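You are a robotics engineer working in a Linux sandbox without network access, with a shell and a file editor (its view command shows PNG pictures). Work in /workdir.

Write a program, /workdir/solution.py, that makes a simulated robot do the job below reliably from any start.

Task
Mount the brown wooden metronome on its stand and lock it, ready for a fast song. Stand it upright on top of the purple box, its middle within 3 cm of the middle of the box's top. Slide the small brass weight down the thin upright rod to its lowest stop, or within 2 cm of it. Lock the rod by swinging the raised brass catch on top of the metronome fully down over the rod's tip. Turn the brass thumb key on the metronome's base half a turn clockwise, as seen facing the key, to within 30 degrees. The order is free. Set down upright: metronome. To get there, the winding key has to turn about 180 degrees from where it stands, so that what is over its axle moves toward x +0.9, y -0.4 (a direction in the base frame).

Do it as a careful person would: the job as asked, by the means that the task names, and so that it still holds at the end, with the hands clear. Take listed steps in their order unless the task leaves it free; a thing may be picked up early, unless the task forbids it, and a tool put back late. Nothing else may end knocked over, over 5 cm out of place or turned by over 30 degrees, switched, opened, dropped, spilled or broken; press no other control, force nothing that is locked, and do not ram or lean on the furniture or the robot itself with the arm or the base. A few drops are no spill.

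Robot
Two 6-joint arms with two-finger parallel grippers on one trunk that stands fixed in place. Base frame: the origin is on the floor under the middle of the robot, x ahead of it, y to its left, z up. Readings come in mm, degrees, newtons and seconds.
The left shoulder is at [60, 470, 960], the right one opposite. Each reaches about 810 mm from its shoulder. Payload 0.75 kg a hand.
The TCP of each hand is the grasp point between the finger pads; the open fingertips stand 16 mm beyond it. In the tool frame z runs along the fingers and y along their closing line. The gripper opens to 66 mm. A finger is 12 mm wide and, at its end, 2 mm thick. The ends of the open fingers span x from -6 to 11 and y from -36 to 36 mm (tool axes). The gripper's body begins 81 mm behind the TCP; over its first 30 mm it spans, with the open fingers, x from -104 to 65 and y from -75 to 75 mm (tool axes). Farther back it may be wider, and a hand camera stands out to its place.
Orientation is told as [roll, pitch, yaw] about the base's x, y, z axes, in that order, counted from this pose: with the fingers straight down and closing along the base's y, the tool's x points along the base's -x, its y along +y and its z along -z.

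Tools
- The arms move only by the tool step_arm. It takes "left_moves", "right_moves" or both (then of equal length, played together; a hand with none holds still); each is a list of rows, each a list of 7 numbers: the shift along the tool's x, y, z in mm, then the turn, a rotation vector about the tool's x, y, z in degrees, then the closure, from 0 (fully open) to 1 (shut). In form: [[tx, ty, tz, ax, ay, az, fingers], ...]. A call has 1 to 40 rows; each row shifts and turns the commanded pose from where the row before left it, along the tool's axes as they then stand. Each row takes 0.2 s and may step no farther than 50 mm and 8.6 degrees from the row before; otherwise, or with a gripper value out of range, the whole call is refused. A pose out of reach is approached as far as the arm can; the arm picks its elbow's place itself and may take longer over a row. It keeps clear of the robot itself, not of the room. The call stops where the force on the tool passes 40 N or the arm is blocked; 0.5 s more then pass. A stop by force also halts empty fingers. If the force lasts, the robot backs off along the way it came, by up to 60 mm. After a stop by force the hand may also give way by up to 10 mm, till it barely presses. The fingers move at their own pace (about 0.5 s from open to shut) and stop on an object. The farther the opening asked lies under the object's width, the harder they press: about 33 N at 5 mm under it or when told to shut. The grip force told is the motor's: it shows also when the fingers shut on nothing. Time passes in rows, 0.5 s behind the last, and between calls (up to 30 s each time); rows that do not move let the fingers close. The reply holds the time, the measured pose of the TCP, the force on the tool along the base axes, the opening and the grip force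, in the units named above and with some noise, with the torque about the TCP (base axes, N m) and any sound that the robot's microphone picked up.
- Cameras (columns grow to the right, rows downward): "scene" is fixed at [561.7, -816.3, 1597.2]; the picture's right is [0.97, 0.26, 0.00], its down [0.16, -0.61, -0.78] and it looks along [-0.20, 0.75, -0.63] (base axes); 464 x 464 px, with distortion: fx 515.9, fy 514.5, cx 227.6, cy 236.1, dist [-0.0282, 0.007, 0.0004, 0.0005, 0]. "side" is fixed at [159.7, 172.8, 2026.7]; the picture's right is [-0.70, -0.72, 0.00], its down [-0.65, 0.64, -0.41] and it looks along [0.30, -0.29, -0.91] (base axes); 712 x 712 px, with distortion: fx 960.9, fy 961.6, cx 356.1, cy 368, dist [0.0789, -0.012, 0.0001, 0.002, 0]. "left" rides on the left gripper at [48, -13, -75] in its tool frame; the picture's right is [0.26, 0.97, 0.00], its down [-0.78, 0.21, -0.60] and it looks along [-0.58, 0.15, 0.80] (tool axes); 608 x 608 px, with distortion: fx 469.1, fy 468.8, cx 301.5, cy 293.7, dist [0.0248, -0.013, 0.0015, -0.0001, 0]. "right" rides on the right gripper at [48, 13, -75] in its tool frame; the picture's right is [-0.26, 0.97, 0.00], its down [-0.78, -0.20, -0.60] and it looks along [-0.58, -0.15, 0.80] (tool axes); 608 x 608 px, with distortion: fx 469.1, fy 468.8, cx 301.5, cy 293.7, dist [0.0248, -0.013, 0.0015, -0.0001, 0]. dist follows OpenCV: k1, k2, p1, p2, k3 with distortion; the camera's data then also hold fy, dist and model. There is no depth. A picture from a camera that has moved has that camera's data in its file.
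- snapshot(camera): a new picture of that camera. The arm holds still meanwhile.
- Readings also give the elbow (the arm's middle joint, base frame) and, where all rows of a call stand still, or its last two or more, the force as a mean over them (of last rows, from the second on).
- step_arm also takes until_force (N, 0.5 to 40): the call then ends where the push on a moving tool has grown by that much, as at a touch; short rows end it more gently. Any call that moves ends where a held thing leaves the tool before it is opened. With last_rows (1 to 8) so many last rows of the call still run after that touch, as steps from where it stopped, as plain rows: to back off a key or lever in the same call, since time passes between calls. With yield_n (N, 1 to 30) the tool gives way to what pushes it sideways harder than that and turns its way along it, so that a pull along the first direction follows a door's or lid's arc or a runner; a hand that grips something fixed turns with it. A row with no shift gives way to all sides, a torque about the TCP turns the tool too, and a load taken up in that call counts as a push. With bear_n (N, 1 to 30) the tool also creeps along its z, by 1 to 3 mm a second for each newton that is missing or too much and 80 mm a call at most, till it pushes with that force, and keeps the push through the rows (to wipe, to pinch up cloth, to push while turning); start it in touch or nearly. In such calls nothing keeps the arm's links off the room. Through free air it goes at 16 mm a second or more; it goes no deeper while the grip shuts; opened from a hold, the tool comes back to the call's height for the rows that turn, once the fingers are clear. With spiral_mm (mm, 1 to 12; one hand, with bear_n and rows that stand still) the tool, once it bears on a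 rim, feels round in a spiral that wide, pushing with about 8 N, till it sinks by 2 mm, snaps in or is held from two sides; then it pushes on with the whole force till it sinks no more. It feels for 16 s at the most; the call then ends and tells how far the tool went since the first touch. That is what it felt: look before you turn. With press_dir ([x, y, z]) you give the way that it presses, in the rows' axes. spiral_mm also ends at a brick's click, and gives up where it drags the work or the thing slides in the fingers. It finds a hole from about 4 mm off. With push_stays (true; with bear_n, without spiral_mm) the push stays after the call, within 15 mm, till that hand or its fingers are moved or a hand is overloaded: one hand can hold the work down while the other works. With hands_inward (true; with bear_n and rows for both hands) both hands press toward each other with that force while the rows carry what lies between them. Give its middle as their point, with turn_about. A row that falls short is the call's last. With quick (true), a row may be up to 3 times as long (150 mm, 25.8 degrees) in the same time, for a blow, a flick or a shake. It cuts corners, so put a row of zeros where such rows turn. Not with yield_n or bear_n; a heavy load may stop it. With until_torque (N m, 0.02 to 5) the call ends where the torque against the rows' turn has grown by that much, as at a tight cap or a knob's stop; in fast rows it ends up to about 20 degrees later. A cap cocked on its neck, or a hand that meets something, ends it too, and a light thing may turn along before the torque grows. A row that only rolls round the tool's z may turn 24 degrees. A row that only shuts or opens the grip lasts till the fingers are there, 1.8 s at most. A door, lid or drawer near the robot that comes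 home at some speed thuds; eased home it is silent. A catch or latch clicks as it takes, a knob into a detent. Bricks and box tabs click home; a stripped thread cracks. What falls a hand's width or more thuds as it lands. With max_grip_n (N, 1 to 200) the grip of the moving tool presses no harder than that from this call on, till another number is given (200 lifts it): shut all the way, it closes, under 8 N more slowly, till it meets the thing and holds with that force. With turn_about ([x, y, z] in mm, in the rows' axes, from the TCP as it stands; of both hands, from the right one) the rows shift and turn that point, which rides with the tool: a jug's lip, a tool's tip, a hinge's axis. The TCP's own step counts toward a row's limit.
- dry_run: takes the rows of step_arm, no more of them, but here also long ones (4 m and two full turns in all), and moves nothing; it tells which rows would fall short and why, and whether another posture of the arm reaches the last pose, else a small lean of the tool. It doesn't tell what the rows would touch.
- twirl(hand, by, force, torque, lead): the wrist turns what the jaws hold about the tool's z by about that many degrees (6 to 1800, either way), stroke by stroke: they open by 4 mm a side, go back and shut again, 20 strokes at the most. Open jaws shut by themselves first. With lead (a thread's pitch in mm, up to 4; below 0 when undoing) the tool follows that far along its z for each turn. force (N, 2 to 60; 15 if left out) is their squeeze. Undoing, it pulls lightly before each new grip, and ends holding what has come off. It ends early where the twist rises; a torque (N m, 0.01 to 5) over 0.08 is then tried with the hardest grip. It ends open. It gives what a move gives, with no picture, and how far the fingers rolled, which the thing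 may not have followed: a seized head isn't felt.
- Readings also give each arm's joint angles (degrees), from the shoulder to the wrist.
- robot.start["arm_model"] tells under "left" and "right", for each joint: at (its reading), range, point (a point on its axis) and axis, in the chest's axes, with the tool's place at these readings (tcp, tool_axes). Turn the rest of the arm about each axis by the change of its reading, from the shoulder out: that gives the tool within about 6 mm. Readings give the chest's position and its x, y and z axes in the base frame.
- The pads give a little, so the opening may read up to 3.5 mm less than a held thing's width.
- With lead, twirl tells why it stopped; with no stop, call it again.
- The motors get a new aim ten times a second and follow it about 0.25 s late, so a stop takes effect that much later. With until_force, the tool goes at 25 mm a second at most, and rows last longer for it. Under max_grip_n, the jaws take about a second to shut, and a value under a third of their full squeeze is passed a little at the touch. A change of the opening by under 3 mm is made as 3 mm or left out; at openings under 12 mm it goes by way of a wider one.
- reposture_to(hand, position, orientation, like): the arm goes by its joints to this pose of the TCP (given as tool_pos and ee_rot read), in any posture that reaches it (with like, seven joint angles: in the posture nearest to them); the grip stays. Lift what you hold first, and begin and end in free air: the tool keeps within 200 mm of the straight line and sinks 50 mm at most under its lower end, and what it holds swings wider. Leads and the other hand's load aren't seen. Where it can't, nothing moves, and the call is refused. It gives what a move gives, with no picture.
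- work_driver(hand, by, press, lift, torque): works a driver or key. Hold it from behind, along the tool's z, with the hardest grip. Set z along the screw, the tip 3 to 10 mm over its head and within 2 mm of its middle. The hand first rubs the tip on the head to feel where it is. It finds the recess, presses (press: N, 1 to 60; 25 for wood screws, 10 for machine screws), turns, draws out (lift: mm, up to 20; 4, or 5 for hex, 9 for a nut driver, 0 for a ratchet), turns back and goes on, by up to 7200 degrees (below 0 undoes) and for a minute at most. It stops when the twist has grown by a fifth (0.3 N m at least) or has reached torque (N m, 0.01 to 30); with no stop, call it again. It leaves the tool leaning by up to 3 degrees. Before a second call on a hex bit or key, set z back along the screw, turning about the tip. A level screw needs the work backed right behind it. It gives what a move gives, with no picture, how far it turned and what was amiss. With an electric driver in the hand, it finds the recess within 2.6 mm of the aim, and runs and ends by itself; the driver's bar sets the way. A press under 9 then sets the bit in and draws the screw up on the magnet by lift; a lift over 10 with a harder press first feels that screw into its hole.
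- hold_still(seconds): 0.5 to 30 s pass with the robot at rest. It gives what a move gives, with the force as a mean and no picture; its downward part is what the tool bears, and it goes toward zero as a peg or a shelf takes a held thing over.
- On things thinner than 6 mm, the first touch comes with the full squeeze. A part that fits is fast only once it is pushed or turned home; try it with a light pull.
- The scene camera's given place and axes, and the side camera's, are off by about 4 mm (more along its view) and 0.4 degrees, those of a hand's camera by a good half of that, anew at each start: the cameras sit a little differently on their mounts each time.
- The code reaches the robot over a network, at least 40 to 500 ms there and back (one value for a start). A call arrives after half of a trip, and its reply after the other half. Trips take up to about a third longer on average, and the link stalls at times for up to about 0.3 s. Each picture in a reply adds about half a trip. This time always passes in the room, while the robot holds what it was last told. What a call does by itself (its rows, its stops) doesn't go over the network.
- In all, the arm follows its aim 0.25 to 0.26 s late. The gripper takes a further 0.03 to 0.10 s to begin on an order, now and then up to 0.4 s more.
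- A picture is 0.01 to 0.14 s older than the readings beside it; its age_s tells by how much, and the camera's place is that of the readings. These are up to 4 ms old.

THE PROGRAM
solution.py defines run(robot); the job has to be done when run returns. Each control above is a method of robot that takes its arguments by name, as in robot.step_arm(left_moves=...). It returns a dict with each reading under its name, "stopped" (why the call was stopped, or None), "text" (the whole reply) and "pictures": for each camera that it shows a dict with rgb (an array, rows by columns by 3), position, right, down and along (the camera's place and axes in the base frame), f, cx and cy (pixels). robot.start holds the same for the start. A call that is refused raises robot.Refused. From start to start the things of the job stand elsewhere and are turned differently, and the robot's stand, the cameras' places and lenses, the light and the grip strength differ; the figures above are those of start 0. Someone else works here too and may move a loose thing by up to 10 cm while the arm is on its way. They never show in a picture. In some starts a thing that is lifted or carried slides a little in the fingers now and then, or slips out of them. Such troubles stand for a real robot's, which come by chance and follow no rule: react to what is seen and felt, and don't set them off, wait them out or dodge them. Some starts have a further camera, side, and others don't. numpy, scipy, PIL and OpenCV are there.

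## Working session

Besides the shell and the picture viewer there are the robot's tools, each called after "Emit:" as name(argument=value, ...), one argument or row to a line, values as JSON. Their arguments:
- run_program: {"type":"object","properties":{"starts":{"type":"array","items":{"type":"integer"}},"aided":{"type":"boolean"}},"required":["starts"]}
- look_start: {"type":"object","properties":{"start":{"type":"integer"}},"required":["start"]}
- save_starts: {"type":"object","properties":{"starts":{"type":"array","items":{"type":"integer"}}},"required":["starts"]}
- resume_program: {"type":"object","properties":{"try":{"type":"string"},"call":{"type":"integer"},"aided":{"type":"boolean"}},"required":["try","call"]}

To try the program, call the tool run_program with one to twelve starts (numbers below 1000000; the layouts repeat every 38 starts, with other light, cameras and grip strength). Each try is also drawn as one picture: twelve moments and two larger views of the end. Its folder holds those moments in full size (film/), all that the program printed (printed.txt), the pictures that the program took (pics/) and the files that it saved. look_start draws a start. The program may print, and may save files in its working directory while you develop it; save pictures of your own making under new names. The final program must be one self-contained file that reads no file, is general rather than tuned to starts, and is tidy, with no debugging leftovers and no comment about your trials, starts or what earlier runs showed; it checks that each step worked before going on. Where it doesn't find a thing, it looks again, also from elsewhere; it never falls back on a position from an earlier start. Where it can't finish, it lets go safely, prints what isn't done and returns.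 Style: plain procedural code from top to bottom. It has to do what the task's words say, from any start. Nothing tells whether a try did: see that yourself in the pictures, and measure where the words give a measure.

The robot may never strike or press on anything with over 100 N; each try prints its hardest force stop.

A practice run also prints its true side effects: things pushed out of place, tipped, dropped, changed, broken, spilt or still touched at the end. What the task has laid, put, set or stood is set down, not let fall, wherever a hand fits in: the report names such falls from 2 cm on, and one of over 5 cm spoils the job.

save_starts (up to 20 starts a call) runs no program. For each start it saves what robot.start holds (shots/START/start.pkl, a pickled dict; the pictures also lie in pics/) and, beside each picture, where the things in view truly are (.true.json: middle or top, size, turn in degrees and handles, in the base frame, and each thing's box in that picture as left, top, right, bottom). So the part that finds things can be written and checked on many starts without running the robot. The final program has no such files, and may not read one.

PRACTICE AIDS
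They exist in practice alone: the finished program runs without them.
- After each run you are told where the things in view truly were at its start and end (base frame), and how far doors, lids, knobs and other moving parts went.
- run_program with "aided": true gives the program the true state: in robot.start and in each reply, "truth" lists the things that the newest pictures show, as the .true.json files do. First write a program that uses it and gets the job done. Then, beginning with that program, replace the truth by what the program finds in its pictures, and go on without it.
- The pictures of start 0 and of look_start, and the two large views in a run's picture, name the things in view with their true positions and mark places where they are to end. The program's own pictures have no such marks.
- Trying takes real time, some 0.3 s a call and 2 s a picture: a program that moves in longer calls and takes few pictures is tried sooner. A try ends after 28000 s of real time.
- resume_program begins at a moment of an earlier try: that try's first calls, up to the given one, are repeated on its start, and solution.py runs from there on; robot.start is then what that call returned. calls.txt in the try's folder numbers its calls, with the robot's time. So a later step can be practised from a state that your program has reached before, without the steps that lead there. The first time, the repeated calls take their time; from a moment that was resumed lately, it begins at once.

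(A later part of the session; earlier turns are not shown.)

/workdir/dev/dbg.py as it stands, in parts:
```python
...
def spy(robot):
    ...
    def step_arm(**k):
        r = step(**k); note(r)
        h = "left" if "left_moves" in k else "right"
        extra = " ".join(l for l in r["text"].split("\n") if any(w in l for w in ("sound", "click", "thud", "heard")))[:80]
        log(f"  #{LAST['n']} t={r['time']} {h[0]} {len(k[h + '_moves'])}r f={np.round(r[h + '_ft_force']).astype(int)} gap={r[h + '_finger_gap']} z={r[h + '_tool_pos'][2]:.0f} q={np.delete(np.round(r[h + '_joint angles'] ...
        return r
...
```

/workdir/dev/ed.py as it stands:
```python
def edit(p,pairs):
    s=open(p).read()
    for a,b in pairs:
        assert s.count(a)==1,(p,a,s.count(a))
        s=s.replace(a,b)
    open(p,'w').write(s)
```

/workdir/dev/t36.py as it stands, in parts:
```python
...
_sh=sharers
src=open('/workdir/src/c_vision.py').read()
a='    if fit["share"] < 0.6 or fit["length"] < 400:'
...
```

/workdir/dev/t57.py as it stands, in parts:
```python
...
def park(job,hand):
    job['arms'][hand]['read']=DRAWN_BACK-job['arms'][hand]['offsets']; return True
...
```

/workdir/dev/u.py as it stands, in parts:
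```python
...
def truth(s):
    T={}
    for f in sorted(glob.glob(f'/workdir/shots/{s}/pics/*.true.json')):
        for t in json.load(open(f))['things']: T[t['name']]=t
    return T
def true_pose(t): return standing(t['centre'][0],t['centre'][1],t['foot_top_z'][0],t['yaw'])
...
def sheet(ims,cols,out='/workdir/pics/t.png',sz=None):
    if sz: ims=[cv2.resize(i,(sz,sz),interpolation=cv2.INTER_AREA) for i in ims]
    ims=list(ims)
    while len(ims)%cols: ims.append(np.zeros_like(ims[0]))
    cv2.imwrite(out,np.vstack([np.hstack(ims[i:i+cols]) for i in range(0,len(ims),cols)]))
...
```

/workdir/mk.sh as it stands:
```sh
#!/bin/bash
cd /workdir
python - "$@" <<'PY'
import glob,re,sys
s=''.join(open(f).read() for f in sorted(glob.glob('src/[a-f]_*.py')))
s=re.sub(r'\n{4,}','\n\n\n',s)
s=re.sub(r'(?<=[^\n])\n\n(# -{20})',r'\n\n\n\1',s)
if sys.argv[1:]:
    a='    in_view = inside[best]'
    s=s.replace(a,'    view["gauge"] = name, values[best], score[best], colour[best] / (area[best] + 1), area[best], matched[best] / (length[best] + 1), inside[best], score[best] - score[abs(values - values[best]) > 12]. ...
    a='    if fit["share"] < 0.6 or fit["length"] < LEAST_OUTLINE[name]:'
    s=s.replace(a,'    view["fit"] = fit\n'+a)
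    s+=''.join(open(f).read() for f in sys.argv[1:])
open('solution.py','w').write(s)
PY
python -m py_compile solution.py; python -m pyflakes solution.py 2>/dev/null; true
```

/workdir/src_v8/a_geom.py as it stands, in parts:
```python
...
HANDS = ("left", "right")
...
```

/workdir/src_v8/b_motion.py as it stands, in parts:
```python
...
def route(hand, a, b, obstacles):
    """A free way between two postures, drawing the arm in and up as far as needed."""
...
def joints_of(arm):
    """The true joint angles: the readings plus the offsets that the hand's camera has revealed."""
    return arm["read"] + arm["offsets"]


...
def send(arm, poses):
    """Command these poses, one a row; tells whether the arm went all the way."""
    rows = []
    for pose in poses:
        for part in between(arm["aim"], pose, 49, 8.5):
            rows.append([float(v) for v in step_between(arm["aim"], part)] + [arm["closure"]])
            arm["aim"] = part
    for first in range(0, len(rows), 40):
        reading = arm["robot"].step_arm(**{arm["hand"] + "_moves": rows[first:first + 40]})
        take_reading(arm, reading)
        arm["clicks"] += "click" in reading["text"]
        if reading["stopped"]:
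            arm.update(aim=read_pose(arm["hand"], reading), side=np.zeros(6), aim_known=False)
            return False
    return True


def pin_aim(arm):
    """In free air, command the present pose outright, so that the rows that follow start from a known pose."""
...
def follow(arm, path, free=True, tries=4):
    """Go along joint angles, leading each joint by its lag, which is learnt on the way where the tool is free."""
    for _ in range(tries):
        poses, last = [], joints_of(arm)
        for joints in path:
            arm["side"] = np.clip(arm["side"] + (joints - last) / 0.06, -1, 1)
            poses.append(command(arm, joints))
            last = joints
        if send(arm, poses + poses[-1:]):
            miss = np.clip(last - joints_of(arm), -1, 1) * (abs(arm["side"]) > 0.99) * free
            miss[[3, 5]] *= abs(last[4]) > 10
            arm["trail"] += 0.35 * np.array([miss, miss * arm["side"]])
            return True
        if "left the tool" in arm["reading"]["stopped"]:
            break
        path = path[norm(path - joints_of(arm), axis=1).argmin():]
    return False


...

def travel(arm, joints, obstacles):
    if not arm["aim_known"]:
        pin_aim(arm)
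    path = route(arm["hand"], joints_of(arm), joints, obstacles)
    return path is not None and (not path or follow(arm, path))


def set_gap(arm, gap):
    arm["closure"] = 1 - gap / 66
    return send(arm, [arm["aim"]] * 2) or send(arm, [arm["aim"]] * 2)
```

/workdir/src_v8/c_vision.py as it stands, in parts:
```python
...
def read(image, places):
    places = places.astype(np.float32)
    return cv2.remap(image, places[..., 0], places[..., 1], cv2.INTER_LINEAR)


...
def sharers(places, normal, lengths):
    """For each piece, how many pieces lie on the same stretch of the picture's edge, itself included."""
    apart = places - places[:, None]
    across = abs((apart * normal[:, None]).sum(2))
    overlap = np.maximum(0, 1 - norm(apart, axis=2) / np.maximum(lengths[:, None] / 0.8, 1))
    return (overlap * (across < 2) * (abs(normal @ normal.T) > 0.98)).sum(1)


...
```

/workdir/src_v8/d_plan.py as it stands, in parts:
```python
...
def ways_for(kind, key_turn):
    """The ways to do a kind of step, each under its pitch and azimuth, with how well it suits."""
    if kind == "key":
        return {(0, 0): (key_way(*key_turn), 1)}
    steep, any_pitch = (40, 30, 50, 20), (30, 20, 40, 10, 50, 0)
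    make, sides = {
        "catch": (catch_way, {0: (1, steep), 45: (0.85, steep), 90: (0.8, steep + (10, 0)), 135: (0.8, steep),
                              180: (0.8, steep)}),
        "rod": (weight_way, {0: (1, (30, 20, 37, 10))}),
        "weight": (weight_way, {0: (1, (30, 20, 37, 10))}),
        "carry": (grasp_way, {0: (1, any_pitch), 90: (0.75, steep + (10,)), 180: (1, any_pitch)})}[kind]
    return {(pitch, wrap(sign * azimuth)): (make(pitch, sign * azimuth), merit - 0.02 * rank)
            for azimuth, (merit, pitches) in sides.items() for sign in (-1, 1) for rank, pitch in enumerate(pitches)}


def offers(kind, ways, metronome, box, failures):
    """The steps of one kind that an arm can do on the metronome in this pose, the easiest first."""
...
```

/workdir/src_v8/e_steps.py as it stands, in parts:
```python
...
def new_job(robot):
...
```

```bash
cd /workdir && cat dev/ed.py && python - <<'EOF'
exec(open('dev/ed.py').read())
edit('src/b_motion.py',[
('''        if reading["stopped"]:
            arm.update(''','''        if reading["stopped"] or "out of reach" in reading["text"]:
            arm.update('''),
('''        if "left the tool" in arm["reading"]["stopped"]:''','''        if "left the tool" in (arm["reading"]["stopped"] or ""):'''),
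('''def travel(arm, joints, obstacles):
    if not arm["aim_known"]:
        pin_aim(arm)
    path = route(arm["hand"], joints_of(arm), joints, obstacles)
    return path is not None and (not path or follow(arm, path))
''','''def travel(arm, joints, obstacles):
    """Go to a posture through free air, finding the way anew wherever a move ends early."""
    for _ in range(4):
        if not arm["aim_known"]:
            pin_aim(arm)
        path = route(arm["hand"], joints_of(arm), joints, obstacles)
        if not path or follow(arm, path, tries=1):
            return path is not None
    return False
''')])
edit('src/c_vision.py',[('''    return (overlap * (across < 2) * (abs(normal @ normal.T) > 0.98)).sum(1)''','''    return np.maximum(1, (overlap * (across < 2) * (abs(normal @ normal.T) > 0.98)).sum(1))''')])
edit('src/d_plan.py',[('''    steep, any_pitch = (40, 30, 50, 20), (30, 20, 40, 10, 50, 0)
    make, sides = {
        "catch": (catch_way, {0: (1, steep), 45: (0.85, steep), 90: (0.8, steep + (10, 0)), 135: (0.8, steep),
                              180: (0.8, steep)}),''','''    steep, any_pitch = (40, 30, 50), (30, 20, 40, 10, 50, 0)
    make, sides = {
        "catch": (catch_way, {0: (1, steep + (20,)), 45: (0.85, steep + (20,)), 90: (0.8, steep + (20, 10, 0)),
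                              135: (0.8, steep), 180: (0.8, steep)}),'''),
('''90: (0.75, steep + (10,)), 180''','''90: (0.75, steep + (20, 10)), 180''')])
edit('dev/dbg.py',[('''for w in ("sound", "click", "thud", "heard")))[:80]''','''for w in ("sound", "click", "thud", "heard", "out of reach")))[:180]''')])
EOF
./mk.sh; cd dev; cat > t60.py <<'EOF'
exec(open('u.py').read())
P={}
for s in range(38):
    try:
        T=truth(s); P[s]=true_pose(T['metronome']),true_pose(T['pedal box'])
    except Exception as e: print('no',s)
ways=ways_for('catch',None)
for s,(m,b) in P.items():
    o=offers('catch',ways,m,b,[])
    print(s,len(o),[(x['hand'][0],*x['name'][2:],round(float(x['score']),2)) for x in o[:3]])
EOF
python t60.py; cat emu.py; sheet=1 python - <<'EOF'
exec(open('u.py').read())
sheet([cv2.imread(f) for f in sorted(glob.glob('/workdir/runs/047_start145/fit_*.jpg'))[:3]],3,sz=500)
EOF
W=190 ./lg.sh 047 145 1 22
```

```text
def edit(p,pairs):
    s=open(p).read()
    for a,b in pairs:
        assert s.count(a)==1,(p,a,s.count(a))
        s=s.replace(a,b)
    open(p,'w').write(s)
0 17 [('r', 30, 0.0, 0.95), ('r', 30, 0.0, 0.92), ('r', 20, 0.0, 0.9)]
1 13 [('r', 40, -180.0, 0.8), ('r', 40, -135.0, 0.76), ('r', 50, -180.0, 0.76)]
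2 21 [('r', 30, 45.0, 0.8), ('r', 20, 45.0, 0.75), ('r', 20, 45.0, 0.74)]
3 15 [('r', 40, -180.0, 0.79), ('r', 40, -135.0, 0.78), ('r', 50, -180.0, 0.76)]
4 30 [('r', 40, 0.0, 0.98), ('r', 30, 0.0, 0.95), ('r', 50, 0.0, 0.95)]
5 26 [('r', 40, 0.0, 0.97), ('r', 30, 0.0, 0.95), ('r', 20, 0.0, 0.91)]
6 20 [('r', 40, -135.0, 0.79), ('r', 40, -180.0, 0.78), ('r', 30, -90.0, 0.76)]
7 18 [('r', 40, 135.0, 0.78), ('r', 40, -135.0, 0.78), ('r', 50, -180.0, 0.76)]
8 25 [('r', 30, -90.0, 0.76), ('r', 30, -135.0, 0.75), ('l', 30, 135.0, 0.75)]
9 17 [('r', 40, 45.0, 0.83), ('r', 30, 45.0, 0.8), ('r', 40, 90.0, 0.8)]
10 19 [('l', 30, 45.0, 0.8), ('l', 40, 90.0, 0.78), ('l', 30, 45.0, 0.77)]
11 21 [('r', 40, 45.0, 0.83), ('r', 30, 45.0, 0.8), ('r', 40, 90.0, 0.79)]
12 23 [('r', 30, 0.0, 0.95), ('r', 30, 0.0, 0.91), ('r', 20, 0.0, 0.91)]
13 24 [('r', 30, -45.0, 0.8), ('l', 40, -180.0, 0.78), ('r', 30, -45.0, 0.77)]
14 9 [('r', 0, -90.0, 0.66), ('r', 40, -90.0, 0.56), ('r', 30, -90.0, 0.46)]
15 19 [('r', 30, 0.0, 0.95), ('r', 30, 0.0, 0.92), ('r', 20, 0.0, 0.9)]
16 13 [('r', 30, -45.0, 0.64), ('r', 20, 0.0, 0.53), ('r', 20, 0.0, 0.51)]
17 25 [('r', 40, 0.0, 0.97), ('r', 30, 0.0, 0.95), ('r', 50, 0.0, 0.94)]
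18 23 [('r', 40, -180.0, 0.79), ('r', 40, -135.0, 0.78), ('r', 40, 135.0, 0.78)]
19 24 [('r', 30, -45.0, 0.8), ('r', 40, -90.0, 0.79), ('r', 40, -135.0, 0.78)]
20 16 [('l', 30, 45.0, 0.79), ('l', 30, 45.0, 0.75), ('l', 20, 45.0, 0.75)]
21 23 [('r', 40, 45.0, 0.83), ('r', 30, 45.0, 0.8), ('r', 50, 45.0, 0.79)]
22 36 [('r', 40, -135.0, 0.79), ('r', 40, -180.0, 0.78), ('r', 40, -90.0, 0.78)]
23 36 [('l', 40, 135.0, 0.79), ('r', 40, -90.0, 0.78), ('r', 40, -135.0, 0.78)]
24 24 [('r', 40, -135.0, 0.78), ('r', 40, -180.0, 0.78), ('r', 30, -135.0, 0.75)]
25 25 [('r', 40, 0.0, 1.0), ('r', 50, 0.0, 0.95), ('r', 30, -45.0, 0.8)]
26 20 [('r', 30, 0.0, 0.95), ('r', 30, 0.0, 0.92), ('r', 20, 0.0, 0.9)]
27 2 [('l', 0, -90.0, 0.37), ('l', 30, -90.0, 0.09)]
28 34 [('l', 40, 0.0, 0.99), ('l', 50, 0.0, 0.91), ('l', 30, 0.0, 0.91)]
29 16 [('r', 40, 135.0, 0.79), ('r', 30, 135.0, 0.76), ('r', 30, 90.0, 0.75)]
30 35 [('r', 40, 0.0, 0.98), ('r', 30, 0.0, 0.95), ('r', 40, 0.0, 0.93)]
31 14 [('r', 20, -45.0, 0.75), ('r', 20, -45.0, 0.74), ('r', 20, -90.0, 0.71)]
32 15 [('r', 40, -180.0, 0.8), ('r', 40, -135.0, 0.78), ('r', 40, 135.0, 0.78)]
33 36 [('r', 40, -135.0, 0.79), ('l', 40, 135.0, 0.78), ('l', 40, 90.0, 0.78)]
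34 28 [('r', 40, 45.0, 0.83), ('r', 30, 45.0, 0.8), ('r', 50, 45.0, 0.8)]
35 16 [('r', 30, -135.0, 0.75), ('r', 30, -90.0, 0.75), ('r', 30, -90.0, 0.73)]
36 19 [('r', 30, -45.0, 0.8), ('r', 40, -90.0, 0.79), ('r', 30, -45.0, 0.78)]
37 21 [('r', 40, 135.0, 0.78), ('r', 40, -180.0, 0.78), ('r', 40, 90.0, 0.78)]

_new_job, _survey, _carry = new_job, survey, carry
EMU = {}
def new_job(robot):
    job = _new_job(robot)
    EMU["rng"] = np.random.default_rng(int(np.asarray(robot.start["pictures"]["scene"]["rgb"]).sum()))
    job["cameras"] = ["scene"]
    return job
def nudge(job, name):
    a = EMU["rng"].uniform(0, 2 * math.pi)
    d = np.array([90 * math.cos(a), 90 * math.sin(a), 0, EMU["rng"].uniform(-20, 20)])
    job["mean"][SLOTS[name]] += d
    log("PLAN EMU", name, d.round())
def survey(job):
    ok = _survey(job)
    if "m" not in EMU:
        EMU["m"] = 1; nudge(job, "metronome")
    return ok
def carry(job, step):
    if "b" not in EMU and is_raised(step["goal"]):
        EMU["b"] = 1; nudge(job, "box")
    return _carry(job, step)
STEPS["carry"] = carry
 #2 l 6r f=[4 -3 10] gap=66.0 z=1102 q=[0 -50 120 0 105 0] | M [505 -20 993] y25 t0 B [550 382] c=80.0 
 #4 r 6r f=[6 -2 11] gap=66.0 z=1102 q=[0 -50 120 0 105 -1] | M [505 -20 993] y25 t0 B [550 382] c=80.0 
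SURVEY 0.2 metronome 0.85 [511 -28 880] 25 box 0.90 [555 367 880] 2 up [0 0 1] | M [505 -20 993] y25 t0 B [550 382] c=80.0
compare #5 scB0.90k scM0.85 err [5 -15] [6 -8] cams [0 0 0 0]
PLAN EMU metronome [-47 77 0 19]
PLAN catch:l40@-180(0.8) | M [505 -20 993] y25 t0 B [550 382] c=80.0
 #6 l 13r f=[-7 9 -4] gap=66.0 z=1081 q=[45 -18 119 3 29 -4] | M [505 -20 993] y25 t0 B [550 382] c=80.0 p=0.0 
sight #7 0.82/596 change [-11.8 -0 -13.6 1.2 0.6 -3.1] at [464 45 880 41]
 #8 l 7r f=[-8 10 -8] gap=66.0 z=1109 q=[45 -7 102 7 37 -9] | M [505 -20 993] y25 t0 B [550 382] c=80.0 p=0.0 
sight #9 0.66/489 change [-0.7 -0.5 4 -0.1 -0 0.1] at [466 43 880 41]
gauge catch 48.0 true 80.0 [48 0.22 0.52 2227 0.46 1 0.09]
 #10 l 2r f=[-8 10 -7] gap=4.5 z=1109 q=[45 -7 102 7 37 -8] | M [505 -20 993] y25 t0 B [550 382] c=80.0 p=0.0 
 #11 l 7r f=[-8 11 -10] gap=4.5 z=1164 q=[46 -2 85 5 48 -6] | M [505 -20 993] y25 t0 B [550 382] c=80.0 p=0.0 
 #12 l 8r f=[-13 14 -12] gap=4.5 z=1163 q=[46 13 66 4 52 -5] | M [505 -20 993] y25 t0 B [550 382] c=80.0 p=0.0 
 #13 l 24r f=[16 -17 8] gap=4.5 z=1106 q=[46 20 67 4 44 -5] | M [505 -20 993] y25 t0 B [550 382] c=80.0 p=0.0 
 #14 l 21r f=[10 -11 7] gap=4.5 z=1114 q=[45 -8 102 6 37 -7] | M [505 -20 993] y25 t0 B [550 382] c=80.0 p=0.0 
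 #15 l 2r f=[-2 2 -2] gap=66.0 z=1114 q=[45 -8 102 6 37 -8] | M [505 -20 993] y25 t0 B [550 382] c=80.0 p=0.0 
sight #16 0.67/452 change [-0.2 1.2 3 -0.1 -0.2 0.5] at [466 43 880 42]
```

View /workdir/pics/t.png

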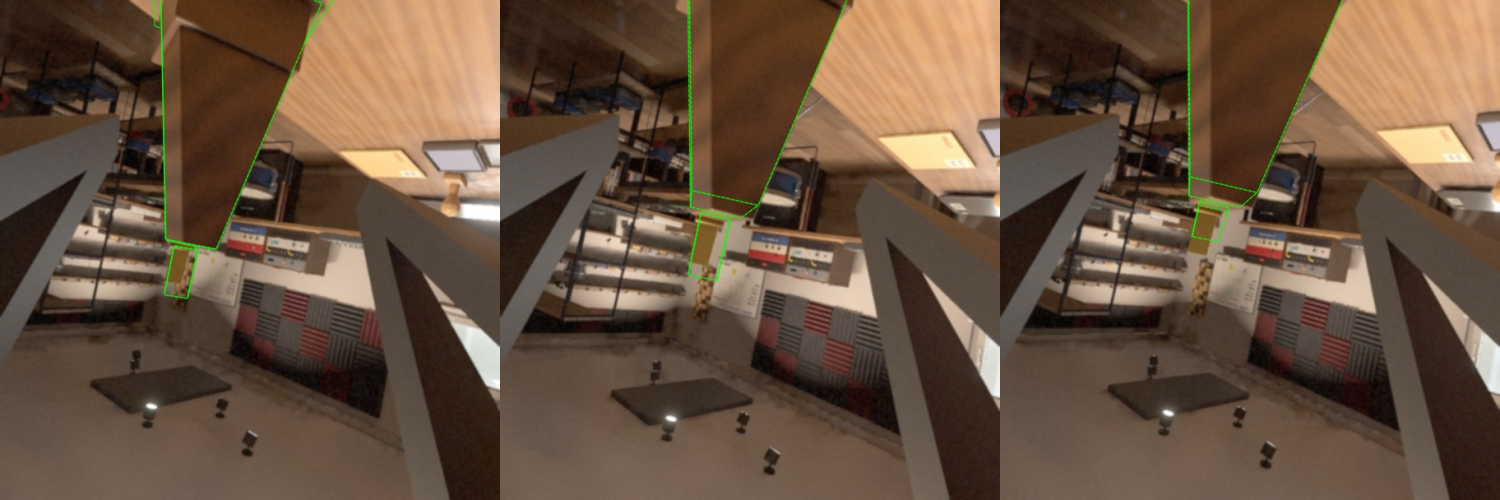

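```bash
cd /workdir && cat > dev/t61.py <<'EOF'
import glob,re,numpy as np
n=0
for f in sorted(glob.glob('/workdir/runs/0*/log.txt')):
    prev=None; n+=1
    for l in open(f):
        m=re.search(r'M \[\s*(-?\d+)\s+(-?\d+)\s+(-?\d+)\] y(-?\d+) t(\d+) B \[\s*(-?\d+)\s+(-?\d+)\]',l)
        g=re.search(r'gap=([\d.]+)',l)
        if not m: continue
        v=np.array(list(map(float,m.groups())))
        if prev is not None:
            if abs(v[5:]-prev[5:]).max()>8: print('BOX',f.split('/')[3],prev[5:],v[5:],l[:60].strip())
            if g and float(g[1])>62 and pg>62 and abs(v[:2]-prev[:2]).max()>12 and v[4]<3 and prev[4]<3: print('MET',f.split('/')[3],prev[:4],v[:4],l[:60].strip())
        prev=v; pg=float(g[1]) if g else (pg if 'pg' in dir() else 66)
print(n)
EOF
python dev/t61.py | head -30
cat > dev/short.py <<'EOF'

def run(robot):
    job = new_job(robot); rng = np.random.default_rng(1)
    step = robot.step_arm; count = [0]
    def spy(**k):
        r = step(**k)
        h = "left" if "left_moves" in k else "right"
        if "out of reach" in r["text"] or r["stopped"]:
            count[0] += 1
            print("  ", r["stopped"], [l[60:200] for l in r["text"].split("\n") if "out of reach" in l], np.round(r[h + "_joint angles"]))
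        return r
    robot.step_arm = spy
    for hand in HANDS: park(job, hand)
    arm = job["arms"]["right"]; worst = 0
    for i in range(170):
        q = np.array([rng.uniform(10, 30), rng.uniform(-25, -5), rng.uniform(85, 110), rng.uniform(-70, 70), (-1) ** i * rng.uniform(15, 30), rng.uniform(-60, 60)])
        if i % 2 == 0: last = q
        else: q[[3, 5]] = last[[3, 5]] + rng.uniform(-25, 25, 2)
        before = count[0]
        ok = travel(arm, q, [])
        err = abs(joints_of(arm) - q).max(); worst = max(worst, err)
        if count[0] > before or not ok or err > 4: print(i, ok, "joint error", (joints_of(arm) - q).round(1), arm["aim_known"])
    print("worst", worst, "events", count)
EOF
./mk.sh dev/short.py
```

```text
MET 013_start101 [409. -66. 993. -42.] [424. -85. 993. -30.] #25 t=57.3 l 6r f=[-11  16   0] gap=66.0 z=1069 q=[ 60  22
MET 013_start80 [ 396. -116.  993.  -30.] [ 415. -123.  993.  -43.] #29 t=70.8 l 6r f=[-8 18  2] gap=66.0 z=1067 q=[ 71  35  7
BOX 029_start224 [431.  95.] [434. 116.] #31 t=76.0 r 11r f=[ -8 -22  -9] gap=46.6 z=1115 q=[ 72  2
139
```

Emit:
run_program(
  starts=[280,256],
  aided=true,
)

```text
start 280: the program ran to its end; ended at 489 s after 180 calls; force stops 0; side effects: none; picture: runs/053_start280/film.png
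truly, at the start (base frame, mm): metronome middle [557.0, -126.0, 993.0], turned 42.0 degrees; pedal box middle [485.0, 183.0, 912.0], turned 140.0 degrees; metronome weight middle [576.0, -147.0, 1033.0], slid to 45.0 (shut 0.0, open 90.0); metronome catch middle [568.0, -138.0, 1119.0], turned to 80.0 degrees (shut 0.0, open 80.0); winding key middle [617.0, -155.0, 910.0], turned to -0.0 degrees (shut 0.0, open 360.0); metronome pendulum middle [575.0, -146.0, 1018.0], turned to 0.0 degrees (shut -28.0, open 28.0)
truly, at the end (base frame, mm): metronome middle [557.0, -126.0, 993.0], turned 42.0 degrees; pedal box middle [485.0, 183.0, 912.0], turned 140.0 degrees; metronome weight middle [576.0, -147.0, 1033.0], slid to 45.0 (shut 0.0, open 90.0); metronome catch middle [568.0, -138.0, 1119.0], turned to 80.0 degrees (shut 0.0, open 80.0); winding key middle [617.0, -155.0, 910.0], turned to -0.0 degrees (shut 0.0, open 360.0); metronome pendulum middle [575.0, -146.0, 1018.0], turned to 0.0 degrees (shut -28.0, open 28.0)
truly, parts that move: metronome weight slides from 0 (shut) to 90 (open) mm: 45 at the start, 45 to 45 on the way, 45 at the end; metronome catch turns from 0 (shut) to 80 (open) degrees: 80 at the start, 80 to 80 on the way, 80 at the end; winding key turns from 0 (shut) to 360 (open) degrees: -0 at the start, -0 to -0 on the way, -0 at the end; metronome pendulum turns from -28 (shut) to 28 (open) degrees: 0 at the start, 0 to 0 on the way, 0 at the end
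   None ["ow 5 (row 5: the arm can't take that pose from this posture; short by 9.0 mm and 2.0 degrees)"] [ 14.  -6.   0. 100. -30.   1. -20.]
39 True joint error [ 0.1  0.1 -0.3 -0.1  0.1  0.8] True
   None ["ow 4 (row 4: the arm can't take that pose from this posture; short by 18.0 mm and 4.0 degrees)"] [ 20. -21.   0. 102.  46.   1.  15.]
49 True joint error [ 0.  -0.3  0.3 -0.   0.2 -0.7] True
   None ["ow 5 (row 5: the arm can't take that pose from this posture; short by 19.0 mm and 7.0 degrees)"] [ 18. -16.   0.  99.  63.  -1. -31.]
74 True joint error [-0.3 -0.4  0.3 -2.2 -0.2  2.8] True
151 True joint error [-0.6 -0.7  0.9 -3.5 -0.2  4.6] True
worst 4.60048744381367 events [3]

start 256: the program ran to its end; ended at 510 s after 178 calls; force stops 0; side effects: none; picture: runs/053_start256/film.png
truly, at the start (base frame, mm): metronome middle [373.0, 37.0, 993.0], turned -137.0 degrees; pedal box middle [677.0, 83.0, 912.0], turned 167.0 degrees; metronome weight middle [354.0, 58.0, 1033.0], slid to 45.0 (shut 0.0, open 90.0); metronome catch middle [362.0, 49.0, 1119.0], turned to 80.0 degrees (shut 0.0, open 80.0); winding key middle [312.0, 66.0, 910.0], turned to -0.0 degrees (shut 0.0, open 360.0); metronome pendulum middle [355.0, 57.0, 1018.0], turned to 0.0 degrees (shut -28.0, open 28.0)
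truly, at the end (base frame, mm): metronome middle [373.0, 37.0, 993.0], turned -137.0 degrees; pedal box middle [677.0, 83.0, 912.0], turned 167.0 degrees; metronome weight middle [354.0, 58.0, 1033.0], slid to 45.0 (shut 0.0, open 90.0); metronome catch middle [362.0, 49.0, 1119.0], turned to 80.0 degrees (shut 0.0, open 80.0); winding key middle [312.0, 66.0, 910.0], turned to -0.0 degrees (shut 0.0, open 360.0)
truly, parts that move: metronome weight slides from 0 (shut) to 90 (open) mm: 45 at the start, 45 to 45 on the way, 45 at the end; metronome catch turns from 0 (shut) to 80 (open) degrees: 80 at the start, 80 to 80 on the way, 80 at the end; winding key turns from 0 (shut) to 360 (open) degrees: -0 at the start, -0 to -0 on the way, -0 at the end; metronome pendulum turns from -28 (shut) to 28 (open) degrees: 0 at the start, 0 to 0 on the way, 0 at the end
   None ["ow 4 (row 4: the arm can't take that pose from this posture; short by 21.0 mm and 6.0 degrees)"] [ 12. -17.   0. 102.  10.  -0.  13.]
90 True joint error [-0.1  0.1 -0.1  0.  -0.1  0.1] True
   None ["ow 5 (row 5: the arm can't take that pose from this posture; short by 6.0 mm and 1.0 degrees)"] [ 26. -16.   0. 108. -24.   1.  66.]
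169 True joint error [ 0.3 -0.4 -0.1  0.6  0.5 -0.6] True
worst 2.8248629055542267 events [2]
```

```bash
cd /workdir && ./mk.sh && cp -r src src_v9 && cp solution.py final_v5.py.txt && md5sum solution.py && awk 'length>120{print FILENAME": "FNR}' solution.py; grep -n "open(\|pickle\|truth\|log(" solution.py; diff final_v4.py.txt solution.py
```

```text
7f6cf0dc4f23a9c32688cd3a89233cc5  solution.py
432:    logs = np.log(smooth + 12)
837:    yellow = np.log((view["rgb"][..., 1] + 4) / (view["rgb"][..., 2] + 4))
270c270
<         if reading["stopped"]:
---
>         if reading["stopped"] or "out of reach" in reading["text"]:
300c300
<         if "left the tool" in arm["reading"]["stopped"]:
---
>         if "left the tool" in (arm["reading"]["stopped"] or ""):
331,334c331,338
<     if not arm["aim_known"]:
<         pin_aim(arm)
<     path = route(arm["hand"], joints_of(arm), joints, obstacles)
<     return path is not None and (not path or follow(arm, path))
---
>     """Go to a posture through free air, finding the way anew wherever a move ends early."""
>     for _ in range(4):
>         if not arm["aim_known"]:
>             pin_aim(arm)
>         path = route(arm["hand"], joints_of(arm), joints, obstacles)
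>         if not path or follow(arm, path, tries=1):
>             return path is not None
>     return False
580c584
<     return (overlap * (across < 2) * (abs(normal @ normal.T) > 0.98)).sum(1)
---
>     return np.maximum(1, (overlap * (across < 2) * (abs(normal @ normal.T) > 0.98)).sum(1))
963c967
<     steep, any_pitch = (40, 30, 50, 20), (30, 20, 40, 10, 50, 0)
---
>     steep, any_pitch = (40, 30, 50), (30, 20, 40, 10, 50, 0)
965,966c969,970
<         "catch": (catch_way, {0: (1, steep), 45: (0.85, steep), 90: (0.8, steep + (10, 0)), 135: (0.8, steep),
<                               180: (0.8, steep)}),
---
>         "catch": (catch_way, {0: (1, steep + (20,)), 45: (0.85, steep + (20,)), 90: (0.8, steep + (20, 10, 0)),
>                               135: (0.8, steep), 180: (0.8, steep)}),
969c973
<         "carry": (grasp_way, {0: (1, any_pitch), 90: (0.75, steep + (10,)), 180: (1, any_pitch)})}[kind]
---
>         "carry": (grasp_way, {0: (1, any_pitch), 90: (0.75, steep + (20, 10)), 180: (1, any_pitch)})}[kind]
```

Emit:
run_program(
  starts=[284,285,286,287,288,289,290,291,292,293,294,318],
)

```text
start 284: the program ran to its end; ended at 197 s after 93 calls; force stops 0; side effects: none; picture: runs/054_start284/film.png
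truly, at the start (base frame, mm): metronome middle [415.0, -115.0, 993.0], turned 145.0 degrees; pedal box middle [586.0, 73.0, 912.0], turned -48.0 degrees; metronome weight middle [431.0, -92.0, 1033.0], slid to 45.0 (shut 0.0, open 90.0); metronome catch middle [424.0, -102.0, 1119.0], turned to 80.0 degrees (shut 0.0, open 80.0); winding key middle [430.0, -50.0, 910.0], turned to -0.0 degrees (shut 0.0, open 360.0); metronome pendulum middle [431.0, -93.0, 1018.0], turned to 0.0 degrees (shut -28.0, open 28.0)
truly, at the end (base frame, mm): metronome middle [590.0, 69.0, 1057.0], turned -140.0 degrees; pedal box middle [586.0, 73.0, 912.0], turned -48.0 degrees; metronome weight middle [571.0, 90.0, 1053.0], slid to -0.0 (shut 0.0, open 90.0); metronome catch middle [572.0, 90.0, 1164.0], turned to -0.0 degrees (shut 0.0, open 80.0); winding key middle [530.0, 100.0, 975.0], turned to 179.3 degrees (shut 0.0, open 360.0)
truly, parts that move: metronome weight slides from 0 (shut) to 90 (open) mm: 45 at the start, -0 to 45 on the way, -0 at the end; metronome catch turns from 0 (shut) to 80 (open) degrees: 80 at the start, -0 to 80 on the way, -0 at the end; winding key turns from 0 (shut) to 360 (open) degrees: -0 at the start, -0.2 to 179.3 on the way, 179.3 at the end; metronome pendulum turns from -28 (shut) to 28 (open) degrees: 0 at the start, -0.4 to 0.4 on the way, 0.4 at the end
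Done.

start 285: the program ran to its end; ended at 349 s after 123 calls; force stops 0; side effects: none; picture: runs/054_start285/film.png
truly, at the start (base frame, mm): metronome middle [402.0, -68.0, 993.0], turned 57.0 degrees; pedal box middle [703.0, 112.0, 912.0], turned -66.0 degrees; metronome weight middle [425.0, -83.0, 1033.0], slid to 45.0 (shut 0.0, open 90.0); metronome catch middle [416.0, -77.0, 1119.0], turned to 80.0 degrees (shut 0.0, open 80.0); winding key middle [468.0, -82.0, 910.0], turned to -0.0 degrees (shut 0.0, open 360.0); metronome pendulum middle [425.0, -83.0, 1018.0], turned to -0.0 degrees (shut -28.0, open 28.0)
truly, at the end (base frame, mm): metronome middle [701.0, 115.0, 1057.0], turned -139.0 degrees; pedal box middle [703.0, 112.0, 912.0], turned -66.0 degrees; metronome weight middle [683.0, 136.0, 1053.0], slid to -0.0 (shut 0.0, open 90.0); metronome catch middle [683.0, 135.0, 1164.0], turned to -0.0 degrees (shut 0.0, open 80.0); winding key middle [641.0, 145.0, 975.0], turned to 180.1 degrees (shut 0.0, open 360.0)
truly, parts that move: metronome weight slides from 0 (shut) to 90 (open) mm: 45 at the start, -0 to 45 on the way, -0 at the end; metronome catch turns from 0 (shut) to 80 (open) degrees: 80 at the start, -0 to 80 on the way, -0 at the end; winding key turns from 0 (shut) to 360 (open) degrees: -0 at the start, -0.3 to 180.1 on the way, 180.1 at the end; metronome pendulum turns from -28 (shut) to 28 (open) degrees: -0 at the start, -0.3 to 0.4 on the way, 0.4 at the end
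Done.

start 286: the program ran to its end; ended at 314 s after 110 calls; force stops 0; side effects: none; picture: runs/054_start286/film.png
truly, at the start (base frame, mm): metronome middle [474.0, 13.0, 993.0], turned 156.0 degrees; pedal box middle [614.0, 194.0, 912.0], turned -91.0 degrees; metronome weight middle [486.0, 38.0, 1033.0], slid to 45.0 (shut 0.0, open 90.0); metronome catch middle [481.0, 28.0, 1119.0], turned to 80.0 degrees (shut 0.0, open 80.0); winding key middle [477.0, 80.0, 910.0], turned to -0.0 degrees (shut 0.0, open 360.0)
truly, at the end (base frame, mm): metronome middle [617.0, 195.0, 1057.0], turned -151.0 degrees; pedal box middle [615.0, 198.0, 912.0], turned -94.0 degrees; metronome weight middle [603.0, 219.0, 1053.0], slid to -0.0 (shut 0.0, open 90.0); metronome catch middle [604.0, 219.0, 1164.0], turned to -0.0 degrees (shut 0.0, open 80.0); winding key middle [565.0, 237.0, 975.0], turned to 174.8 degrees (shut 0.0, open 360.0)
truly, parts that move: metronome weight slides from 0 (shut) to 90 (open) mm: 45 at the start, -0 to 45 on the way, -0 at the end; metronome catch turns from 0 (shut) to 80 (open) degrees: 80 at the start, -0 to 80 on the way, -0 at the end; winding key turns from 0 (shut) to 360 (open) degrees: -0 at the start, -3.3 to 174.8 on the way, 174.8 at the end; metronome pendulum turns from -28 (shut) to 28 (open) degrees: 0 at the start, -3 to 0.4 on the way, 0.4 at the end
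The metronome slipped from the hand.
The carry step did not work; looking again.
Done.

start 287: the program ran to its end; ended at 179 s after 77 calls; force stops 0; side effects: none; picture: runs/054_start287/film.png
truly, at the start (base frame, mm): metronome middle [381.0, -130.0, 993.0], turned -123.0 degrees; pedal box middle [556.0, 92.0, 912.0], turned 114.0 degrees; metronome weight middle [358.0, -115.0, 1033.0], slid to 45.0 (shut 0.0, open 90.0); metronome catch middle [367.0, -121.0, 1119.0], turned to 80.0 degrees (shut 0.0, open 80.0); winding key middle [315.0, -117.0, 910.0], turned to -0.0 degrees (shut 0.0, open 360.0); metronome pendulum middle [358.0, -115.0, 1018.0], turned to 0.0 degrees (shut -28.0, open 28.0)
truly, at the end (base frame, mm): metronome middle [558.0, 99.0, 1057.0], turned -123.0 degrees; pedal box middle [556.0, 92.0, 912.0], turned 113.0 degrees; metronome weight middle [534.0, 114.0, 1053.0], slid to -0.0 (shut 0.0, open 90.0); metronome catch middle [535.0, 114.0, 1164.0], turned to -0.0 degrees (shut 0.0, open 80.0); winding key middle [492.0, 113.0, 975.0], turned to 179.0 degrees (shut 0.0, open 360.0)
truly, parts that move: metronome weight slides from 0 (shut) to 90 (open) mm: 45 at the start, -0 to 45 on the way, -0 at the end; metronome catch turns from 0 (shut) to 80 (open) degrees: 80 at the start, -0 to 80 on the way, -0 at the end; winding key turns from 0 (shut) to 360 (open) degrees: -0 at the start, -0 to 179 on the way, 179 at the end; metronome pendulum turns from -28 (shut) to 28 (open) degrees: 0 at the start, -0.4 to 0.4 on the way, 0.4 at the end
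Done.

start 288: the program ran to its end; ended at 227 s after 100 calls; force stops 0; side effects: none; picture: runs/054_start288/film.png
truly, at the start (base frame, mm): metronome middle [340.0, -68.0, 993.0], turned 92.0 degrees; pedal box middle [619.0, 123.0, 912.0], turned -157.0 degrees; metronome weight middle [368.0, -67.0, 1033.0], slid to 45.0 (shut 0.0, open 90.0); metronome catch middle [356.0, -67.0, 1119.0], turned to 80.0 degrees (shut 0.0, open 80.0); winding key middle [402.0, -41.0, 910.0], turned to -0.0 degrees (shut 0.0, open 360.0); metronome pendulum middle [367.0, -67.0, 1018.0], turned to 0.0 degrees (shut -28.0, open 28.0)
truly, at the end (base frame, mm): metronome middle [617.0, 118.0, 1057.0], turned -134.0 degrees; pedal box middle [619.0, 123.0, 912.0], turned -157.0 degrees; metronome weight middle [597.0, 138.0, 1053.0], slid to -0.0 (shut 0.0, open 90.0); metronome catch middle [598.0, 137.0, 1164.0], turned to -0.0 degrees (shut 0.0, open 80.0); winding key middle [555.0, 144.0, 975.0], turned to 178.3 degrees (shut 0.0, open 360.0)
truly, parts that move: metronome weight slides from 0 (shut) to 90 (open) mm: 45 at the start, -0 to 45 on the way, -0 at the end; metronome catch turns from 0 (shut) to 80 (open) degrees: 80 at the start, -0 to 80 on the way, -0 at the end; winding key turns from 0 (shut) to 360 (open) degrees: -0 at the start, -0.1 to 178.3 on the way, 178.3 at the end; metronome pendulum turns from -28 (shut) to 28 (open) degrees: 0 at the start, -0.3 to 0.4 on the way, 0.4 at the end
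Done.

start 289: the program ran to its end; ended at 234 s after 96 calls; force stops 0; side effects: none; picture: runs/054_start289/film.png
truly, at the start (base frame, mm): metronome middle [336.0, -21.0, 993.0], turned 81.0 degrees; pedal box middle [556.0, 63.0, 912.0], turned -7.0 degrees; metronome weight middle [364.0, -25.0, 1033.0], slid to 45.0 (shut 0.0, open 90.0); metronome catch middle [352.0, -23.0, 1119.0], turned to 80.0 degrees (shut 0.0, open 80.0); winding key middle [401.0, -6.0, 910.0], turned to -0.0 degrees (shut 0.0, open 360.0)
truly, at the end (base frame, mm): metronome middle [557.0, 61.0, 1057.0], turned -144.0 degrees; pedal box middle [556.0, 63.0, 912.0], turned -7.0 degrees; metronome weight middle [541.0, 83.0, 1053.0], slid to -0.0 (shut 0.0, open 90.0); metronome catch middle [541.0, 82.0, 1164.0], turned to -0.0 degrees (shut 0.0, open 80.0); winding key middle [500.0, 96.0, 975.0], turned to 179.7 degrees (shut 0.0, open 360.0)
truly, parts that move: metronome weight slides from 0 (shut) to 90 (open) mm: 45 at the start, -0 to 45 on the way, -0 at the end; metronome catch turns from 0 (shut) to 80 (open) degrees: 80 at the start, -0 to 80 on the way, -0 at the end; winding key turns from 0 (shut) to 360 (open) degrees: -0 at the start, -0.1 to 179.7 on the way, 179.7 at the end; metronome pendulum turns from -28 (shut) to 28 (open) degrees: 0 at the start, -0.4 to 0.4 on the way, 0.4 at the end
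Done.

start 290: the program ran to its end; ended at 206 s after 78 calls; force stops 0; side effects: none; picture: runs/054_start290/film.png
truly, at the start (base frame, mm): metronome middle [445.0, -59.0, 993.0], turned 109.0 degrees; pedal box middle [507.0, 227.0, 912.0], turned -176.0 degrees; metronome weight middle [471.0, -50.0, 1033.0], slid to 45.0 (shut 0.0, open 90.0); metronome catch middle [460.0, -54.0, 1119.0], turned to 80.0 degrees (shut 0.0, open 80.0); winding key middle [496.0, -15.0, 910.0], turned to -0.0 degrees (shut 0.0, open 360.0)
truly, at the end (base frame, mm): metronome middle [513.0, 220.0, 1057.0], turned -151.0 degrees; pedal box middle [507.0, 227.0, 912.0], turned -176.0 degrees; metronome weight middle [499.0, 244.0, 1053.0], slid to -0.0 (shut 0.0, open 90.0); metronome catch middle [500.0, 243.0, 1164.0], turned to -0.0 degrees (shut 0.0, open 80.0); winding key middle [461.0, 262.0, 975.0], turned to 180.3 degrees (shut 0.0, open 360.0); metronome pendulum middle [499.0, 243.0, 1083.0], turned to 0.4 degrees (shut -28.0, open 28.0)
truly, parts that move: metronome weight slides from 0 (shut) to 90 (open) mm: 45 at the start, -0 to 45 on the way, -0 at the end; metronome catch turns from 0 (shut) to 80 (open) degrees: 80 at the start, -0 to 80 on the way, -0 at the end; winding key turns from 0 (shut) to 360 (open) degrees: -0 at the start, -0 to 180.3 on the way, 180.3 at the end; metronome pendulum turns from -28 (shut) to 28 (open) degrees: 0 at the start, -0.3 to 0.4 on the way, 0.4 at the end
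Done.

start 291: the program ran to its end; ended at 253 s after 98 calls; force stops 0; side effects: none; picture: runs/054_start291/film.png
truly, at the start (base frame, mm): metronome middle [409.0, -66.0, 993.0], turned -42.0 degrees; pedal box middle [612.0, 41.0, 912.0], turned -12.0 degrees; metronome weight middle [390.0, -87.0, 1033.0], slid to 45.0 (shut 0.0, open 90.0); metronome catch middle [398.0, -78.0, 1119.0], turned to 80.0 degrees (shut 0.0, open 80.0); winding key middle [386.0, -129.0, 910.0], turned to -0.0 degrees (shut 0.0, open 360.0); metronome pendulum middle [391.0, -86.0, 1018.0], turned to 0.0 degrees (shut -28.0, open 28.0)
truly, at the end (base frame, mm): metronome middle [609.0, 44.0, 1057.0], turned -116.0 degrees; pedal box middle [612.0, 41.0, 912.0], turned -12.0 degrees; metronome weight middle [584.0, 56.0, 1053.0], slid to -0.0 (shut 0.0, open 90.0); metronome catch middle [585.0, 56.0, 1164.0], turned to -0.0 degrees (shut 0.0, open 80.0); winding key middle [542.0, 49.0, 975.0], turned to 179.2 degrees (shut 0.0, open 360.0)
truly, parts that move: metronome weight slides from 0 (shut) to 90 (open) mm: 45 at the start, -0 to 45 on the way, -0 at the end; metronome catch turns from 0 (shut) to 80 (open) degrees: 80 at the start, -0 to 80 on the way, -0 at the end; winding key turns from 0 (shut) to 360 (open) degrees: -0 at the start, -0.3 to 179.2 on the way, 179.2 at the end; metronome pendulum turns from -28 (shut) to 28 (open) degrees: 0 at the start, -0.4 to 0.4 on the way, 0.4 at the end
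Done.

start 292: the program ran to its end; ended at 175 s after 74 calls; force stops 0; side effects: none; picture: runs/054_start292/film.png
truly, at the start (base frame, mm): metronome middle [471.0, -83.0, 993.0], turned -9.0 degrees; pedal box middle [482.0, 84.0, 912.0], turned 7.0 degrees; metronome weight middle [467.0, -111.0, 1033.0], slid to 45.0 (shut 0.0, open 90.0); metronome catch middle [468.0, -99.0, 1119.0], turned to 80.0 degrees (shut 0.0, open 80.0); winding key middle [486.0, -149.0, 910.0], turned to -0.0 degrees (shut 0.0, open 360.0); metronome pendulum middle [467.0, -110.0, 1018.0], turned to 0.0 degrees (shut -28.0, open 28.0)
truly, at the end (base frame, mm): metronome middle [481.0, 86.0, 1057.0], turned -9.0 degrees; pedal box middle [482.0, 84.0, 912.0], turned 7.0 degrees; metronome weight middle [477.0, 58.0, 1053.0], slid to -0.0 (shut 0.0, open 90.0); metronome catch middle [477.0, 59.0, 1164.0], turned to -0.0 degrees (shut 0.0, open 80.0); winding key middle [496.0, 20.0, 975.0], turned to 179.8 degrees (shut 0.0, open 360.0)
truly, parts that move: metronome weight slides from 0 (shut) to 90 (open) mm: 45 at the start, -0 to 45 on the way, -0 at the end; metronome catch turns from 0 (shut) to 80 (open) degrees: 80 at the start, -0 to 80 on the way, -0 at the end; winding key turns from 0 (shut) to 360 (open) degrees: -0 at the start, -0.1 to 179.8 on the way, 179.8 at the end; metronome pendulum turns from -28 (shut) to 28 (open) degrees: 0 at the start, -0.2 to 0.4 on the way, 0.4 at the end
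Done.

start 293: the program ran to its end; ended at 222 s after 81 calls; force stops 0; side effects: none; picture: runs/054_start293/film.png
truly, at the start (base frame, mm): metronome middle [541.0, 50.0, 993.0], turned -39.0 degrees; pedal box middle [497.0, 204.0, 912.0], turned 91.0 degrees; metronome weight middle [523.0, 28.0, 1033.0], slid to 45.0 (shut 0.0, open 90.0); metronome catch middle [531.0, 37.0, 1119.0], turned to 80.0 degrees (shut 0.0, open 80.0); winding key middle [521.0, -14.0, 910.0], turned to -0.0 degrees (shut 0.0, open 360.0)
truly, at the end (base frame, mm): metronome middle [502.0, 206.0, 1057.0], turned -52.0 degrees; pedal box middle [497.0, 204.0, 912.0], turned 91.0 degrees; metronome weight middle [480.0, 188.0, 1053.0], slid to -0.0 (shut 0.0, open 90.0); metronome catch middle [480.0, 189.0, 1164.0], turned to -0.0 degrees (shut 0.0, open 80.0); winding key middle [468.0, 148.0, 975.0], turned to 180.2 degrees (shut 0.0, open 360.0); metronome pendulum middle [481.0, 189.0, 1083.0], turned to 0.4 degrees (shut -28.0, open 28.0)
truly, parts that move: metronome weight slides from 0 (shut) to 90 (open) mm: 45 at the start, -0 to 45 on the way, -0 at the end; metronome catch turns from 0 (shut) to 80 (open) degrees: 80 at the start, -0 to 80 on the way, -0 at the end; winding key turns from 0 (shut) to 360 (open) degrees: -0 at the start, -0.3 to 180.2 on the way, 180.2 at the end; metronome pendulum turns from -28 (shut) to 28 (open) degrees: 0 at the start, -0.4 to 0.4 on the way, 0.4 at the end
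Done.

start 294: the program ran to its end; ended at 180 s after 75 calls; force stops 3, the hardest at 40 N; side effects: none; picture: runs/054_start294/film.png
truly, at the start (base frame, mm): metronome middle [373.0, 37.0, 993.0], turned -137.0 degrees; pedal box middle [677.0, 83.0, 912.0], turned 167.0 degrees; metronome weight middle [354.0, 58.0, 1033.0], slid to 45.0 (shut 0.0, open 90.0); metronome catch middle [362.0, 49.0, 1119.0], turned to 80.0 degrees (shut 0.0, open 80.0); winding key middle [312.0, 66.0, 910.0], turned to -0.0 degrees (shut 0.0, open 360.0); metronome pendulum middle [355.0, 57.0, 1018.0], turned to 0.0 degrees (shut -28.0, open 28.0)
truly, at the end (base frame, mm): metronome middle [681.0, 81.0, 1057.0], turned -108.0 degrees; pedal box middle [677.0, 83.0, 912.0], turned 167.0 degrees; metronome weight middle [654.0, 90.0, 1053.0], slid to -0.0 (shut 0.0, open 90.0); metronome catch middle [655.0, 90.0, 1164.0], turned to -0.0 degrees (shut 0.0, open 80.0); winding key middle [614.0, 77.0, 975.0], turned to 177.4 degrees (shut 0.0, open 360.0)
truly, parts that move: metronome weight slides from 0 (shut) to 90 (open) mm: 45 at the start, -0 to 45 on the way, -0 at the end; metronome catch turns from 0 (shut) to 80 (open) degrees: 80 at the start, -0 to 80 on the way, -0 at the end; winding key turns from 0 (shut) to 360 (open) degrees: -0 at the start, -0 to 177.4 on the way, 177.4 at the end; metronome pendulum turns from -28 (shut) to 28 (open) degrees: 0 at the start, 0 to 0.4 on the way, 0.4 at the end
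Done.

start 318: the program ran to its end; ended at 257 s after 99 calls; force stops 0; side effects: none; picture: runs/054_start318/film.png
truly, at the start (base frame, mm): metronome middle [557.0, -126.0, 993.0], turned 42.0 degrees; pedal box middle [485.0, 183.0, 912.0], turned 140.0 degrees; metronome weight middle [576.0, -147.0, 1033.0], slid to 45.0 (shut 0.0, open 90.0); metronome catch middle [568.0, -138.0, 1119.0], turned to 80.0 degrees (shut 0.0, open 80.0); winding key middle [617.0, -155.0, 910.0], turned to -0.0 degrees (shut 0.0, open 360.0); metronome pendulum middle [575.0, -146.0, 1018.0], turned to 0.0 degrees (shut -28.0, open 28.0)
truly, at the end (base frame, mm): metronome middle [489.0, 173.0, 1057.0], turned -153.0 degrees; pedal box middle [485.0, 183.0, 912.0], turned 140.0 degrees; metronome weight middle [476.0, 197.0, 1053.0], slid to -0.0 (shut 0.0, open 90.0); metronome catch middle [477.0, 197.0, 1164.0], turned to -0.0 degrees (shut 0.0, open 80.0); metronome pendulum middle [476.0, 196.0, 1083.0], turned to 0.4 degrees (shut -28.0, open 28.0)
truly, parts that move: metronome weight slides from 0 (shut) to 90 (open) mm: 45 at the start, -0 to 45 on the way, -0 at the end; metronome catch turns from 0 (shut) to 80 (open) degrees: 80 at the start, -0 to 80 on the way, -0 at the end; winding key turns from 0 (shut) to 360 (open) degrees: -0 at the start, -0.1 to 179.3 on the way, 179.3 at the end; metronome pendulum turns from -28 (shut) to 28 (open) degrees: 0 at the start, -0.3 to 0.4 on the way, 0.4 at the end
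Done.
```

```bash
cd /workdir/dev && python - <<'EOF'
exec(open('u.py').read())
ims=[]
for d in sorted(glob.glob('/workdir/runs/054_*')):
    im=cv2.imread(d+'/film.png')[600:1000,120:520].copy()
    cv2.putText(im,d[-3:],(5,20),0,.7,(255,255,255),2); ims.append(im)
sheet(ims,4)
EOF
```

```text
(no output)
```

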